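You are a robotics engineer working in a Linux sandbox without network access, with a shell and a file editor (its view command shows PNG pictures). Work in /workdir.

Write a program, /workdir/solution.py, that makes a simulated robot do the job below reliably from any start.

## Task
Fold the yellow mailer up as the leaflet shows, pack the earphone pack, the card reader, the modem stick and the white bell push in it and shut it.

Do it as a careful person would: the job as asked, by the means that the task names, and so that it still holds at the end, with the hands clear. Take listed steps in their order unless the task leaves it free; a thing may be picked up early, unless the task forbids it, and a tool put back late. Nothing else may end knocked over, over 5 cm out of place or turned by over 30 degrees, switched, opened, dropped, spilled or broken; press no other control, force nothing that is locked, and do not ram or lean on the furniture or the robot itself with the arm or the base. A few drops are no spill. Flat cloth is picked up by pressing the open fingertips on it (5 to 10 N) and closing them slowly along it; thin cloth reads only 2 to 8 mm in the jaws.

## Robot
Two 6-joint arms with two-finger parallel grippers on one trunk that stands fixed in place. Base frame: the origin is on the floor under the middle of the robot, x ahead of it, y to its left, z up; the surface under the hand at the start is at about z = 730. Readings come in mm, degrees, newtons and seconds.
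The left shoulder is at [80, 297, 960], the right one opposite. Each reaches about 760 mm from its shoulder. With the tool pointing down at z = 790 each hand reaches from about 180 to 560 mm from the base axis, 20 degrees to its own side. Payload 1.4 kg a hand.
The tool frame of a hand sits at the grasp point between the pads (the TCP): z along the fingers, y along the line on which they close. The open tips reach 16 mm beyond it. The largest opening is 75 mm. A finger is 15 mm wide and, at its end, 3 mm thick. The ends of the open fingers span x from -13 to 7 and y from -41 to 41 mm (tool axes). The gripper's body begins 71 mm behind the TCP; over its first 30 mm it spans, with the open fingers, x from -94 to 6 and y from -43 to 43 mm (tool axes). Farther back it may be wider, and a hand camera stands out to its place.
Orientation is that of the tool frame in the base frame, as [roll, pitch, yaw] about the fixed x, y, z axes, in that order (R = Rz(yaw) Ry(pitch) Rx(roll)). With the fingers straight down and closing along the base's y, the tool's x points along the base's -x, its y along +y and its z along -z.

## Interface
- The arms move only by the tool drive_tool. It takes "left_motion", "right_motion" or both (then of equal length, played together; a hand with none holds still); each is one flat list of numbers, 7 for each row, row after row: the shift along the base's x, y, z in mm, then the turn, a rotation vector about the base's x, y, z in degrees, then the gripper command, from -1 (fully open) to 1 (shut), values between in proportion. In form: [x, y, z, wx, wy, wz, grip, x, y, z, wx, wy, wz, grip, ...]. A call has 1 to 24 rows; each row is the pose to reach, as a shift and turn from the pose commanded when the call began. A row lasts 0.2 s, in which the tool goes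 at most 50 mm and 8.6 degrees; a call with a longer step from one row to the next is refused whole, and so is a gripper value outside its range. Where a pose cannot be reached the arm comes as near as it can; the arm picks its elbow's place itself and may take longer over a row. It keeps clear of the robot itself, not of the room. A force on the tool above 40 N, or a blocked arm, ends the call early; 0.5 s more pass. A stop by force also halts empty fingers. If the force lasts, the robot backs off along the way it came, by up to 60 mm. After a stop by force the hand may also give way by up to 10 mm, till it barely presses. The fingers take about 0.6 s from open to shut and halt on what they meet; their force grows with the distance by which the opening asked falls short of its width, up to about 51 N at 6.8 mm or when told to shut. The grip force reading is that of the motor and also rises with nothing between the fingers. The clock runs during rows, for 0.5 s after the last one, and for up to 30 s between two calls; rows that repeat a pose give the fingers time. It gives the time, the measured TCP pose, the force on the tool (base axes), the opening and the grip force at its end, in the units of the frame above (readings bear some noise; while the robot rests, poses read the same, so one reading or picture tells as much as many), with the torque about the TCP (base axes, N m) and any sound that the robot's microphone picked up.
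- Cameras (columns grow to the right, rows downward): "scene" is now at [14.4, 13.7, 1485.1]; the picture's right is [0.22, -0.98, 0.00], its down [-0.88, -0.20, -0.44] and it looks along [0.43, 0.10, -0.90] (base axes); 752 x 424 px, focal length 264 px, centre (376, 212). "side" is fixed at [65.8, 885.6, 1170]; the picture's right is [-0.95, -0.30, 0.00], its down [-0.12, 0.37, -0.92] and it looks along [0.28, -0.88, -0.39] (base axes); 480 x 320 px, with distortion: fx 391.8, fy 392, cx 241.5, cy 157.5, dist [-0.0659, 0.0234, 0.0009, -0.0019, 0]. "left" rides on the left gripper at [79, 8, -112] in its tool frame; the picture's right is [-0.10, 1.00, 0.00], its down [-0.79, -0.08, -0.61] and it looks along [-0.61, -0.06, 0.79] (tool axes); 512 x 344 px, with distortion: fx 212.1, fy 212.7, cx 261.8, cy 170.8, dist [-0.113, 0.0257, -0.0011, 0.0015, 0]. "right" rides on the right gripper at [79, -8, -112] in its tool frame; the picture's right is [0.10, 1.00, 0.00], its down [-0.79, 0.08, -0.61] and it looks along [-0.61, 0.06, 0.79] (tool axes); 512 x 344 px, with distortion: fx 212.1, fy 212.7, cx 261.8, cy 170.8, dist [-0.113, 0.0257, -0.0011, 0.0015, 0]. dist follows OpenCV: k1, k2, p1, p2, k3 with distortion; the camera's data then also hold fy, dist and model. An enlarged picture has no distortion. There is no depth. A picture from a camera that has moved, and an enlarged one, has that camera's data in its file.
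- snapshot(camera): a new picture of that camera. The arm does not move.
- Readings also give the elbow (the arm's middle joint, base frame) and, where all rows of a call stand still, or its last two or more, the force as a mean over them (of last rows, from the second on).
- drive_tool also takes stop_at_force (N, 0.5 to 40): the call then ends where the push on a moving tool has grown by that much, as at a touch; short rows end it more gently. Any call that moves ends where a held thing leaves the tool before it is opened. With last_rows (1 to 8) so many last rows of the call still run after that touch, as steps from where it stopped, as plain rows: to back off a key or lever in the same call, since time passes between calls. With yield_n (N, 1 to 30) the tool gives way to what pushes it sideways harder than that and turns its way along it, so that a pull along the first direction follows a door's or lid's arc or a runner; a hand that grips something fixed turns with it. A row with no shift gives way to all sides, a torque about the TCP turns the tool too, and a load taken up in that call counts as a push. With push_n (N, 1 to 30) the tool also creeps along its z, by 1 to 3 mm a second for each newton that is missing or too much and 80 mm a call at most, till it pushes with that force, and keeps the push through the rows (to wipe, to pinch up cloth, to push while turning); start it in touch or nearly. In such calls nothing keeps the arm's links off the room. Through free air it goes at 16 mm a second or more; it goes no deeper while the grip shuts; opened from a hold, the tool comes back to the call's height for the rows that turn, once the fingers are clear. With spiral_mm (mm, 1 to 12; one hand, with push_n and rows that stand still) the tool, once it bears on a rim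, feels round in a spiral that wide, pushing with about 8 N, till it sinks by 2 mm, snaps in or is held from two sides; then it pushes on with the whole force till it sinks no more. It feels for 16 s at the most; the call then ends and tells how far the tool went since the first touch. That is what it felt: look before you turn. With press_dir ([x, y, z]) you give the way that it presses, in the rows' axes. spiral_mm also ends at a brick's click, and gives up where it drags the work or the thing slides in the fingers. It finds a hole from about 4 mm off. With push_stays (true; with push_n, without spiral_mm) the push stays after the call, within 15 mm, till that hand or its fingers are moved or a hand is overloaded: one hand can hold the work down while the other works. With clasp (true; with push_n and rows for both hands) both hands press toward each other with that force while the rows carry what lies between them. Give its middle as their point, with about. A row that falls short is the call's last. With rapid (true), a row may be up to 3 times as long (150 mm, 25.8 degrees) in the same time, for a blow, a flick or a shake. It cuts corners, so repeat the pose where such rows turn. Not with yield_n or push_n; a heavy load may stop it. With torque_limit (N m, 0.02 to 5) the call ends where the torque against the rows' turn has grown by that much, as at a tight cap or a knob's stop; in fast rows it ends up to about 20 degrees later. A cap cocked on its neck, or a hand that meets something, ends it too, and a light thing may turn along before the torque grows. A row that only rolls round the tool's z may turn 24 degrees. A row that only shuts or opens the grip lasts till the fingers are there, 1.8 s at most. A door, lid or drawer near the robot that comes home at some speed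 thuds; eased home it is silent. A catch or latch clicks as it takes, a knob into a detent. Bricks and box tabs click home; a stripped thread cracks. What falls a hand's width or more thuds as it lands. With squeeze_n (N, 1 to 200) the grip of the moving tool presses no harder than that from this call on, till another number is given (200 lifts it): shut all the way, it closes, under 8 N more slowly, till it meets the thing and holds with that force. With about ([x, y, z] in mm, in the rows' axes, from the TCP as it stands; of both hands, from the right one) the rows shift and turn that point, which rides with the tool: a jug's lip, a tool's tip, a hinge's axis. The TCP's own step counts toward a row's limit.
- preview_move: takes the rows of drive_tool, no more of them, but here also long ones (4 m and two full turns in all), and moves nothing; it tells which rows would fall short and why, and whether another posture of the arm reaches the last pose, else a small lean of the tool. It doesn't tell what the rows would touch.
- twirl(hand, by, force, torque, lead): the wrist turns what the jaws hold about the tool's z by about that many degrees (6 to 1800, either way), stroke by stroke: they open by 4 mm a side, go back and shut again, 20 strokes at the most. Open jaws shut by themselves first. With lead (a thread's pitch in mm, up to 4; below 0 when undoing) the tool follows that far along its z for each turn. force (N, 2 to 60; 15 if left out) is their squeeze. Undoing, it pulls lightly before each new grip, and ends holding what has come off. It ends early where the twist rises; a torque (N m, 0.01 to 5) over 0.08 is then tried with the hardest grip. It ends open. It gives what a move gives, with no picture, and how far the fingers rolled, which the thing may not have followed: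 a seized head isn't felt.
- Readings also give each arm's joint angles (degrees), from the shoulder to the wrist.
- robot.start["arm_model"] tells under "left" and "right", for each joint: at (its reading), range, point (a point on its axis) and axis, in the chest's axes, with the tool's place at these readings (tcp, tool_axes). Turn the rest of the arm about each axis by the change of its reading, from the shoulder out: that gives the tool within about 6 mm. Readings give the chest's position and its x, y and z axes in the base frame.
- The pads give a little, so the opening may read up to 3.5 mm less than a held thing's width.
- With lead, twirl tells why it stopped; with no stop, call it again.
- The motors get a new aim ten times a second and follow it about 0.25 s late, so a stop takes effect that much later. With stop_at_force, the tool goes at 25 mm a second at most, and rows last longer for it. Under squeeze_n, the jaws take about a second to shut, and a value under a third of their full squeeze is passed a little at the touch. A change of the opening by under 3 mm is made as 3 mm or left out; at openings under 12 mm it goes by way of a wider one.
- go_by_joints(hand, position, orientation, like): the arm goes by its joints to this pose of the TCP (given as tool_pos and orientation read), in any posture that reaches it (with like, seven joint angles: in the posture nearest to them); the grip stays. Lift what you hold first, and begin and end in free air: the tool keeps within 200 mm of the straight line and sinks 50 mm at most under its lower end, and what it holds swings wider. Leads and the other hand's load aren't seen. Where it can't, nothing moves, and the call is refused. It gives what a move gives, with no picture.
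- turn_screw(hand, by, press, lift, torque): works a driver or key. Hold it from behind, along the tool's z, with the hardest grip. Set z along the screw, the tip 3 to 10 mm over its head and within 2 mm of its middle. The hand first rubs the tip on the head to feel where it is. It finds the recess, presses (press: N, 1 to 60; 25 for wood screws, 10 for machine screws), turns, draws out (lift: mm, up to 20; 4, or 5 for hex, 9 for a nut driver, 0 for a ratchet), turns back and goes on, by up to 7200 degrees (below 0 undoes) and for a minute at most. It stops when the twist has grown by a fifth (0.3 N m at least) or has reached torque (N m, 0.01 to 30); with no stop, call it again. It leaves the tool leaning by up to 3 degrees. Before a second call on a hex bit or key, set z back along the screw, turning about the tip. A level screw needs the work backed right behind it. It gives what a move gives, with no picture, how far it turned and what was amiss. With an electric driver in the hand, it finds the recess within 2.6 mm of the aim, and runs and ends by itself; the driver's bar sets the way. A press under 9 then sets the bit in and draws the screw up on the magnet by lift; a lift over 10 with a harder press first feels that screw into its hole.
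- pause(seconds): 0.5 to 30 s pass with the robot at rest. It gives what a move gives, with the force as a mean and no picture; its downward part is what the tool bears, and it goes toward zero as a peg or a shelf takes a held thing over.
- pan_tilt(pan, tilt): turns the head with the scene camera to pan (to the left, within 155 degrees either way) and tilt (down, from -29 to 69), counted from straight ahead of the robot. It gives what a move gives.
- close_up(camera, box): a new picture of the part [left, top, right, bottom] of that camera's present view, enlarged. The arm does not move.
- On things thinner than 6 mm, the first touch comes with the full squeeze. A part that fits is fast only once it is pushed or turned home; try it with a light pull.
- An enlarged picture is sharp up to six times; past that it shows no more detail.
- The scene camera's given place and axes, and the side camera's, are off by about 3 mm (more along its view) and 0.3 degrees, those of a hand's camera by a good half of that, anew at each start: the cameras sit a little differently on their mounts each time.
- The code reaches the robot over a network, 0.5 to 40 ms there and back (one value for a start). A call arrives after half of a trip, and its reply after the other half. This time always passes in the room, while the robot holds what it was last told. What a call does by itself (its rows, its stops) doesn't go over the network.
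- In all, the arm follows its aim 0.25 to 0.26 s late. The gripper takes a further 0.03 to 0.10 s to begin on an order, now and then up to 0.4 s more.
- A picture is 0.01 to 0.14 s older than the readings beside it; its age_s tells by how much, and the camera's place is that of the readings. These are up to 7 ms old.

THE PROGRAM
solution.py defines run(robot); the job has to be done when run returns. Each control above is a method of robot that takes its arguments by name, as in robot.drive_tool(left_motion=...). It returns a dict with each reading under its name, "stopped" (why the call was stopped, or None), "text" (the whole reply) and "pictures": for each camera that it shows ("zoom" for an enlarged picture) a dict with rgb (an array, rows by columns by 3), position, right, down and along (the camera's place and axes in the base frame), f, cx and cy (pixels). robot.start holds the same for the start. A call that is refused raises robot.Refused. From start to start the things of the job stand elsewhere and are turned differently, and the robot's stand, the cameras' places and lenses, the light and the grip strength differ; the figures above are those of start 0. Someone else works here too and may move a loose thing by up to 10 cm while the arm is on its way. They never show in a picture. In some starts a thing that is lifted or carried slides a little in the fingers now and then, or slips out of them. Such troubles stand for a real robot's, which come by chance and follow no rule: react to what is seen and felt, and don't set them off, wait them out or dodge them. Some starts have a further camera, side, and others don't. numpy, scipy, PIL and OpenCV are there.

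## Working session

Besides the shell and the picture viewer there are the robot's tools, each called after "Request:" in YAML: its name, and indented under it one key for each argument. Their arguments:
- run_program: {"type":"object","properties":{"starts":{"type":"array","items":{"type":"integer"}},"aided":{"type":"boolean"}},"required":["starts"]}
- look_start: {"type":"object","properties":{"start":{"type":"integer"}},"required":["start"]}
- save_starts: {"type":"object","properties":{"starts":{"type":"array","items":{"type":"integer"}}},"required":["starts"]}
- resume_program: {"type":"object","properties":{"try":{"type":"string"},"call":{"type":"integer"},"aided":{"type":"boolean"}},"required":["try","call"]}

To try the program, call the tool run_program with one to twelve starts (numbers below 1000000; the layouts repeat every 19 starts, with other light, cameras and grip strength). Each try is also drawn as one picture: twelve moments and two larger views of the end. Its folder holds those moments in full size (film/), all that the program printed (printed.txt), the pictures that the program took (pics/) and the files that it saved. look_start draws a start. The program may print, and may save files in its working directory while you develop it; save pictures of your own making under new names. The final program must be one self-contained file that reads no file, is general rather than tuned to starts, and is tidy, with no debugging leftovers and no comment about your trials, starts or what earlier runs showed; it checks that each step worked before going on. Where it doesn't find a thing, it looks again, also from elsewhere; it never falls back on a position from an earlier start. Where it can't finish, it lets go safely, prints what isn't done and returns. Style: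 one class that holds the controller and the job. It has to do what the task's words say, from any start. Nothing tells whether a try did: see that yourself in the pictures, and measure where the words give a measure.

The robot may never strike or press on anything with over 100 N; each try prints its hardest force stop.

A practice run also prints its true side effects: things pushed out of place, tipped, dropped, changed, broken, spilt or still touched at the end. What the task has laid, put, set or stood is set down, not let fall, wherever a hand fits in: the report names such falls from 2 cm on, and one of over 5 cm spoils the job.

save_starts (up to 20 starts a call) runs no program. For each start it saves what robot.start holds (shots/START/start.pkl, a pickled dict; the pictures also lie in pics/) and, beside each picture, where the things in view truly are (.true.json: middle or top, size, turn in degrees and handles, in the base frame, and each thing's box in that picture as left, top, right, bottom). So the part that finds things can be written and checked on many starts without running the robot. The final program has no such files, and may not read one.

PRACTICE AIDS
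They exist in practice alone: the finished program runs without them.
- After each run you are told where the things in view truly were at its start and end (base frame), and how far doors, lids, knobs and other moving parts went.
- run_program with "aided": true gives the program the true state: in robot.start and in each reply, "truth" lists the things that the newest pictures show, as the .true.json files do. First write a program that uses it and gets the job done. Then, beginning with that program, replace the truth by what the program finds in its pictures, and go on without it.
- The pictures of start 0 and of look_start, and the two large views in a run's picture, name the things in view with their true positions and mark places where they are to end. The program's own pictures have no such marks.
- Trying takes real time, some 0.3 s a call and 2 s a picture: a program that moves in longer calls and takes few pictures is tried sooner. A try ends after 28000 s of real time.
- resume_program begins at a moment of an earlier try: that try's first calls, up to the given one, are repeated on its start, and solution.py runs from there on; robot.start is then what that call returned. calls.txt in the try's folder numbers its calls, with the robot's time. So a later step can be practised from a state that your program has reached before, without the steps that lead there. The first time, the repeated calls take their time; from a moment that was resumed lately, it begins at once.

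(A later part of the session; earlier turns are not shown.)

View /workdir/v/a.png

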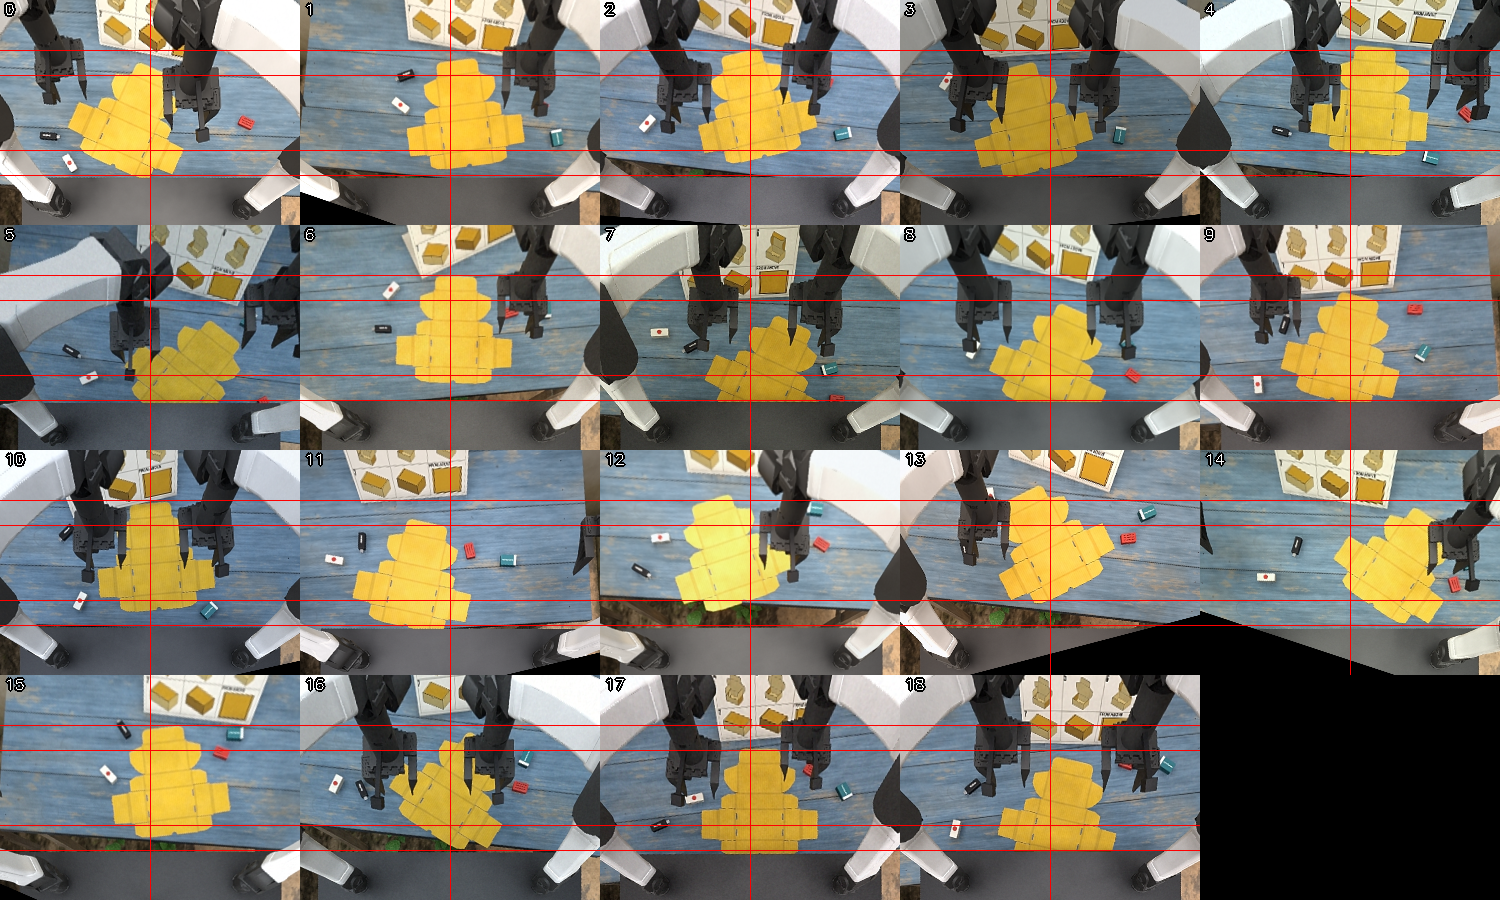

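```bash
cd /workdir; wc -l dev/*.py *.py *.sh; cat dev/base.py
```

```text
   86 dev/base.py
   28 dev/e1.py
   13 dev/e2.py
    1 dev/res.py
   87 dev/vis.py
   46 dev/xp.py
   17 cal1.py
   39 cal2.py
    3 cmdat.py
   17 kin_check.py
   16 mont.py
   35 ortho.py
    6 pv.py
   10 room.py
  233 solution.py
    8 stiff.py
   14 summ.py
   10 util.py
    2 mk.sh
    2 o.sh
  673 total
import json, pickle
import numpy as np, cv2
from scipy.spatial.transform import Rotation as Ro
np.set_printoptions(precision=1,suppress=True,linewidth=170)
DOWN=np.diag([-1.,1,-1])
def rot(v): return Ro.from_rotvec(np.radians(v)).as_matrix()
def rx(a): return rot([a,0,0])
def ry(a): return rot([0,a,0])
def rz(a): return rot([0,0,a])
def rvec(R): return np.degrees(Ro.from_matrix(R).as_rotvec())
def rpy(o): return Ro.from_euler('xyz',o,degrees=True).as_matrix()
LO=np.array([-148,-88,2,-88,2,-118.]);HI=np.array([173,118,175,88,178,118.])
Q0=np.array([0,0,90,90,90,0.])
def chain(h,q):
    s=1 if h=='left' else -1
    P=np.array([[60,0,-40.9],[80,0,0],[80,0,264],[325,0,324],[364.5,0,250],[325,0,214.7]])+[0,300*s,960]
    A=np.array([[0,0,-s],[0,1,0],[0,1,0],[0,1,0],[s,0,0],[0,0,s]],float)
    R=np.eye(3);p=np.zeros(3);pts=[];axs=[]
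    for i in range(6):
        pts.append(R@P[i]+p);axs.append(R@A[i])
        Ri=cv2.Rodrigues(A[i]*np.radians(q[i]-Q0[i]))[0]
        p=p+R@(P[i]-Ri@P[i]);R=R@Ri
    return R@np.array([281,300*s,1043.7])+p,R@DOWN,np.array(pts),np.array(axs)
def ik(h,p,R,q=None,n=60):
    q=np.array([0,20,80,70,90,0.]) if q is None else np.array(q,float)
    for _ in range(n):
        p1,R1,pts,axs=chain(h,q)
        e=np.r_[p-p1,200*np.radians(rvec(R@R1.T))]
        if np.abs(e).max()<0.02:break
        J=np.vstack([np.cross(axs,p1-pts).T,200*axs.T])
        d=np.degrees(np.linalg.solve(J.T@J+25*np.eye(6),J.T@e))
        q=q+d*min(1,20/np.abs(d).max())
    return q,np.linalg.norm(e)
def margin(q): return np.minimum(q-LO,HI-q)
class Bot:
    def __init__(s,robot,cmd=None):
        s.r=robot;s.last=robot.start;s.log=[];s.n=0
        s.cmd={h:list(s.read(h))+[1-2*min(75,s.last[h+'_opening'])/75] for h in('left','right')}
    def read(s,h): return np.array(s.last[h+'_tool_pos']),rpy(s.last[h+'_orientation'])
    def q(s,h): return np.delete(s.last[h+'_joint angles'],2)
    def keep(s,r,kind):
        s.n+=1
        if 'left_tool_pos' in r: s.last=r
        s.log.append(dict(n=s.n,kind=kind,cmd={h:list(c) for h,c in s.cmd.items()},last={k:v for k,v in s.last.items() if k not in('pictures','text','truth','arm_model')},truth=r.get('truth')))
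        return r
    def save(s): pickle.dump(s.log,open('log.pkl','wb'))
    def snap(s,c): return s.keep(s.r.snapshot(camera=c),'snap '+c)['pictures'][c]
    def zoom(s,c,box): return s.keep(s.r.close_up(camera=c,box=[int(b) for b in box]),'zoom '+c)['pictures']['zoom']
    def zoom_at(s,c,X,w):
        p=s.r.start['pictures'][c] if c in s.r.start['pictures'] else s.cams[c]
        d=np.array(X)-p['position'];z=d@p['along'];u=p['cx']+p['f']*d@p['right']/z;v=p['cy']+p['f']*d@p['down']/z
        H,W=p['rgb'].shape[:2];a=w/2*p['f']/z;b=a*H/W
        u=np.clip(u,a,W-a);v=np.clip(v,b,H-b)
        return s.zoom(c,[u-a,v-b,u+a,v+b])
    def go(s,left=None,right=None,step=40,turn=7.5,hold=0,**kw):
        """each: list of (p,R,g) waypoints; None entries keep the value"""
        W={h:w for h,w in(('left',left),('right',right)) if w is not None}
        W={h:([w] if isinstance(w,tuple) else w) for h,w in W.items()}
        cur={h:list(s.cmd[h]) for h in W};rows={h:[] for h in W}
        for k in range(max(len(w) for w in W.values())):
            tg={h:[c if t is None else t for c,t in zip(cur[h],(tuple(W[h][k])+(None,)*3)[:3] if k<len(W[h]) else (None,)*3)] for h in W}
            n=int(max(1,max(max(np.ceil(np.linalg.norm(tg[h][0]-cur[h][0])/step-1e-6),np.ceil(np.linalg.norm(rvec(tg[h][1]@cur[h][1].T))/turn-1e-6)) for h in W)))
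            for h in W:
                w=rvec(tg[h][1]@cur[h][1].T)
                for i in range(1,n+1):
                    t=i/n;rows[h].append([cur[h][0]+t*(np.array(tg[h][0])-cur[h][0]),rot(w*t)@cur[h][1],cur[h][2]+t*(tg[h][2]-cur[h][2])])
                cur[h]=rows[h][-1]
        for h in W: rows[h]+=[rows[h][-1]]*hold
        N=len(rows[h])
        for a in range(0,N,24):
            args={}
            for h in W:
                p0,R0,_=s.cmd[h]
                args[h+'_motion']=[float(x) for p,R,g in rows[h][a:a+24] for x in np.r_[p-p0,rvec(R@R0.T),np.clip(g,-1,1)]]
            r=s.r.drive_tool(**args,**kw)
            for h in W: s.cmd[h]=list(rows[h][a:a+24][-1])
            s.keep(r,'go')
            short=[k for k in r if 'out of reach' in k]
            if r['stopped'] or short or 'push_n' in kw:
                print(s.n,'STOP',r['stopped'],[r[k] for k in short])
                for h in W: s.cmd[h][:2]=s.read(h)
                if r['stopped'] or short:return False
        return True
    def show(s,h,tag=''):
        p,R=s.read(h)
        print(s.n,tag,h,'p',p,'err',p-s.cmd[h][0],rvec(R@s.cmd[h][1].T),'F',np.array(s.last[h+'_contact_force']),'q',s.q(h),'o',s.last[h+'_opening'],s.last.get('sound',''))
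```

```bash
cd /workdir; cat dev/vis.py; cat dev/xp.py; cat mk.sh o.sh pv.py cmdat.py util.py
```

```text
TABLE=730.0
def mirror(P): return [(x,-y) for x,y in P][::-1]
def sym(P): return P+mirror(P)
# name: (parent, point on crease, crease axis, outline); flat frame: x toward the lid, y to the left
PANELS={
 'base':(None,(0,0),(1,0),sym([(-61.5,98.2),(61.5,98.2)])),
 'front':('base',(-61.5,0),(0,1),[(-124.3,-95.3),(-124.3,-11),(-118.6,-9.2),(-115,-5.6),(-113.3,0),(-115,5.6),(-118.6,9.2),(-124.3,11),(-124.3,95.3),(-61.5,95.3),(-61.5,-95.3)]),
 'back':('base',(61.5,0),(0,-1),sym([(61.5,95.3),(124.5,95.3)])),
 'lid':('back',(124.5,0),(0,-1),sym([(124.5,87.7),(243.5,87.7)])),
 'flap':('lid',(243.5,0),(0,-1),sym([(243.5,82.3),(279,82.3),(287.5,80.5),(294.5,76),(299,69),(300.8,60.5)])),
}
for side,sg in(('L',1),('R',-1)):
    for name,par,y,P in(
        ('fear','front',95.3,[(-122.3,95.3),(-120.3,127),(-106.5,152.3),(-69,152.3),(-64.3,148),(-64.3,95.3)]),
        ('bear','back',95.3,[(64.5,95.3),(64.5,148),(69,152.3),(106.5,152.3),(120.5,127),(122.3,95.3)]),
        ('wing','lid',87.7,[(127,87.7),(128.7,96),(132.8,105),(140,114),(152,125),(165,133.5),(178,140.7),(218.8,140.7),(237.4,87.7)]),
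        ('outer','base',98.2,[(-61.5,98.2),(-63.2,104),(-63.2,161.5),(63.2,161.5),(63.2,104),(61.5,98.2)]),
        ('top','outer'+side,161.5,[(-58.8,161.5),(-58.6,168.3),(58.6,168.3),(58.8,161.5)]),
        ('inner','top'+side,168.3,[(-58.6,168.3),(-55.7,229),(55.7,229),(58.6,168.3)])):
        PANELS[name+side]=(par,(0,y*sg),(sg,0),P if sg>0 else mirror(P))
SLOTS=[[(a,b),(a,b+5),(a+25.5,b+5),(a+25.5,b)] for a in(19.5,-45) for b in(89.2,-94.2)]
def frames(pose,ang):
    """rigid map from flat mid-plane coordinates to the base frame for every panel"""
    F={}
    for n,(par,c,ax,_) in PANELS.items():
        if par is None: F[n]=(rz(pose[2]),np.array([pose[0],pose[1],TABLE+1.5]));continue
        R,t=F[par];Ri=cv2.Rodrigues(np.array([*ax,0.])*np.radians(ang.get(n,0)))[0];c=np.array([*c,0.])
        F[n]=(R@Ri,t+R@(c-Ri@c))
    return F
def project(p,X):
    d=X-p['position'];z=d@p['along'];z=np.where(z>5,z,np.nan);x=d@p['right']/z;y=d@p['down']/z
    if 'dist' in p:
        k1,k2,p1,p2,k3=p['dist'];r=x*x+y*y;g=1+k1*r+k2*r*r+k3*r**3
        x,y=x*g+2*p1*x*y+p2*(r+2*x*x),y*g+p1*(r+2*y*y)+2*p2*x*y
    return np.stack([p['cx']+p['f']*x,p['cy']+p.get('fy',p['f'])*y],-1)-0.5
def inside(P,xy):
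    P=np.asarray(P,float);a=P;b=np.roll(P,-1,0);x=xy[...,0,None];y=xy[...,1,None]
    with np.errstate(all='ignore'):
        return (((a[:,1]>y)!=(b[:,1]>y))&(x<a[:,0]+(y-a[:,1])*(b[:,0]-a[:,0])/(b[:,1]-a[:,1]))).sum(-1)%2==1
def rim(P,step):
    P=np.array(P,float);Q=np.roll(P,-1,0);sg=np.sign(np.sum(P[:,0]*Q[:,1]-P[:,1]*Q[:,0]));out=[]
    for a,b in zip(P,Q):
        L=np.linalg.norm(b-a);n=int(round(L/step));t=(b-a)/L
        out+=[np.r_[a+(b-a)*(i+.5)/n,sg*t[1],-sg*t[0]] for i in range(n)]
    return np.array(out)
def flat_rim(step=5):
    E=np.vstack([rim(v[3],step) for v in PANELS.values()])
    for d in(1.5,5.5):
        E=E[~np.any([inside(v[3],E[:,:2]+d*E[:,2:]) for v in PANELS.values()],0)]
    return E[~((np.abs(E[:,1])>228)&(np.abs(np.abs(E[:,0])-32)<14))]
def sample(im,uv):
    uv=np.nan_to_num(uv,nan=-9).astype(np.float32);sh=uv.shape[:-1];uv=uv.reshape(sh[0],-1,2)
    return cv2.remap(im,uv[...,0],uv[...,1],cv2.INTER_LINEAR,borderMode=cv2.BORDER_CONSTANT,borderValue=np.nan).reshape(sh+im.shape[2:])
def prep(p):
    if 'yel' not in p:
        im=cv2.GaussianBlur(p['rgb'].astype(np.float32),(0,0),0.7);r,g,b=im[...,0],im[...,1],im[...,2]
        p['yel']=(r+g)/2-b;p['chroma']=p['yel']/(im.sum(2)/3+12);p['val']=im.max(2)
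    return p
def find_edges(p,uv,n,L):
    s=np.arange(-L-3,L+3.01,.5);U=uv[:,None]+s[None,:,None]*n[:,None]
    y=sample(p['yel'],U);c=sample(p['chroma'],U);v=sample(p['val'],U)
    g=(y[:,5:-7]-y[:,7:-5]);ok=(c[:,:-12]>.55)&(c[:,12:]<.3)&(v[:,12:]>.35*v[:,:-12])
    g0=np.nan_to_num(g);sc=np.where(ok,g0,0)*np.exp(-.5*(s[6:-6]/(L+1))**2);k=sc.argmax(1);i=np.arange(len(k))
    good=(sc[i,k]>8)&(k>0)&(k<g.shape[1]-1);k=np.clip(k,1,g.shape[1]-2)
    a,b,c=g0[i,k-1],g0[i,k],g0[i,k+1]
    return s[6:-6][k]+.5*np.clip(.5*(a-c)/np.minimum(a-2*b+c,-1e-6),-1,1),good
def edge_solve(p,fun,x,sig,reach=(20,12,8,5,3,2,2)):
    """fun(x) -> pixels of the edge points, of points along the edge, of points outside"""
    prep(p);x=np.array(x,float);x0=x.copy();sig=np.array(sig,float)
    for L in reach:
        uv,ut,uo=fun(x);t=ut-uv;n=np.stack([t[:,1],-t[:,0]],1);n/=np.linalg.norm(n,axis=1)[:,None];n*=np.sign(((uo-uv)*n).sum(1))[:,None]
        d,ok=find_edges(p,uv,n,L)
        J=np.stack([((fun(x+.05*e)[0]-uv)*n).sum(1)/.05 for e in np.eye(len(x))],1)[ok];d=d[ok];dx=np.zeros(len(x))
        for _ in range(6):
            w=1/(1+((d-J@dx)/(.2*L+.2))**2)/(.25*L+.5)**2
            H=J.T@(J*w[:,None])+np.diag(sig**-2.);dx=np.linalg.solve(H,J.T@(w*d)+(x0-x)/sig**2)
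        x+=dx
    r=d-J@dx
    return x,H,int((np.abs(r)<1).sum()),float(np.sqrt(np.mean(np.minimum(r**2,4)))) if len(r) else 9
FLAT=flat_rim()
def flat_pts(pose):
    R=rz(pose[2]);P=np.c_[FLAT[:,:2],np.full(len(FLAT),TABLE+3)]@R.T+[pose[0],pose[1],0];O=np.c_[FLAT[:,2:],np.zeros(len(FLAT))]@R.T
    return P,P+np.cross([0,0,1],O),P+O
def moved(p,x,about):
    R=rot(x[3:]);q=dict(p);q['position']=about+x[:3]+R@(p['position']-about)
    for k in('right','down','along'):q[k]=R@p[k]
    return q
TH={'left':np.array([0.33,0.29,0.65,-2.79,-0.14,-0.82,-5.88,2.42,1.49,2.71,-0.08,-4.94,0.53,-0.61,-0.01]),
    'right':np.array([-0.25,2.99,-1.76,2.38,-0.38,-0.41,4.33,-0.17,-2.37,-2.17,-0.53,-2.55,0.08,-1.68,-0.01])}
def corr(h,q):
    p,R,pts,axs=chain(h,q);k=np.pi/180;th=TH[h]
    J=np.vstack([np.cross(axs,p-pts).T*k,axs.T]);x=J@th[:6]
    x[:3]+=th[6:9]+R@th[9:12]+np.cross(th[12:],p-pts[0])*k;x[3:]+=th[12:]
    return x
class X(Bot):
    pose=np.array([389,-10,-1.6]);qq={'left':None,'right':None}
    def P(s,h,pt,Rb,o=0,f=0,tip=None,F=None):
        tip=np.array([-1,f*o/2,16.]) if tip is None else np.array(tip)
        B=rz(s.pose[2]);R=B@Rb;p=B@np.array(pt,float)+[*s.pose[:2],TABLE]-R@tip
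        q,e=ik(h,p,R,s.q(h))
        if e>1 or margin(q).min()<0:print('  !! reach',h,pt,q,e)
        x=corr(h,q)
        p,R=p-x[:3],rot(-x[3:])@R
        if F is not None:
            q=ik(h,p,R,q)[0];_,_,pts,axs=chain(h,q)
            p,R=chain(h,q+np.degrees(np.cross(axs,p+R@tip-pts)@(B@F)/1000/[80,75,80,20,20,20]))[:2]
        return (p,R,1-2*o/75)
    def tip(s,h,f=0,cmd=False):
        p,R=s.cmd[h][:2] if cmd else s.read(h);x=corr(h,s.q(h));R=rot(x[3:])@R
        return rz(-s.pose[2])@(p+x[:3]+R@[-1,f*s.last[h+'_opening']/2,16]-[*s.pose[:2],TABLE])
    def W(s,pt): return rz(s.pose[2])@np.array(pt,float)+[*s.pose[:2],TABLE]
    def tru(s):
        T=s.log[-1]['truth'] or [];o=''
        for t in T:
            if t['name']=='yellow mailer':o+=f"M{[int(c) for c in t['centre']]},{t['yaw']+90:.0f},t{t['tilt']} "
        for t in T:
            if 'now' in t and abs(t['now'])>0.5:o+=''.join(w[0] for w in t['name'].split()[2:])+t['name'][-2]+f"={t['now']:.0f} "
        return o
    def st(s,h,tag='',f=0):
        print(s.n,tag,h[0],s.tip(h,f),'F',(rz(-s.pose[2])@s.last[h+'_contact_force']).round().astype(int),s.tru(),s.last.get('sound',''))
    def relocate(s):
        for t in s.log[-1]['truth']:
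            if t['name']=='yellow mailer':s.pose=np.array([*t['centre'][:2],t['yaw']+89.5])
    def over(s,w=600): return s.zoom_at('scene',s.W([40,0,30]),w)
    def side(s,pt,w=300): return s.zoom_at('side',s.W(pt),w)
OUT=open('out.txt','w') if __name__!='__main__' else None
def print(*a):
    import builtins;builtins.print(*a,file=OUT,flush=True)
def resumed(robot):
    b=X(robot);b.n=RESUME[0];b.cmd={h:[np.array(c[0]),np.array(c[1]),c[2]] for h,c in RESUME[1].items()}
    b.cams={'scene':b.snap('scene'),'side':b.snap('side')};b.relocate();return b
def sind(a):return np.sin(np.radians(a))
def cosd(a):return np.cos(np.radians(a))
#!/bin/bash
cd /workdir; cat "$@" > solution.py
#!/bin/bash
d=$(ls -d /workdir/runs/* | tail -1); cat $d/out.txt
import sys,glob,os
from mont import mont
d=sorted(glob.glob('/workdir/runs/*'))[-1] if sys.argv[1]=='-' else glob.glob('/workdir/runs/'+sys.argv[1]+'*')[0]
fs=[f for f in sorted(glob.glob(d+'/pics/*.png')) if not os.path.basename(f).startswith('000')]
if len(sys.argv)>4: fs=eval('fs['+sys.argv[4]+']') if ':' in sys.argv[4] else [fs[int(i)] for i in sys.argv[4].split(',')]
w=int(sys.argv[3]);mont(fs,'/workdir/v/a.png',int(sys.argv[2]),w,int(w*.64));print(d,len(fs))
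import pickle,sys,glob,numpy as np
d=glob.glob('/workdir/runs/'+sys.argv[1]+'*')[0];L=pickle.load(open(d+'/log.pkl','rb'));e=[e for e in L if e['n']==int(sys.argv[2])][0]
print('RESUME=',repr((e['n'],{h:[np.array(c[0]).tolist(),np.array(c[1]).tolist(),float(c[2])] for h,c in e['cmd'].items()})))
import glob,os,sys
exec(open('/workdir/dev/base.py').read());exec(open('/workdir/dev/vis.py').read())
from mont import mont
def load(f):
    f=f[:-4] if f.endswith('.png') else f
    p=json.load(open(f+'.json')); p={k:(np.array(v) if isinstance(v,list) else v) for k,v in p.items()}; p['rgb']=cv2.imread(f+'.png')[:,:,::-1].copy(); return p
def runlog(d):
    L=pickle.load(open(d+'/log.pkl','rb'));fs=[f for f in sorted(glob.glob(d+'/pics/*.png')) if not os.path.basename(f).startswith('000')]
    for e,f in zip([e for e in L if e['kind'][:4] in('snap','zoom')],fs):e['file']=f
    return L
```

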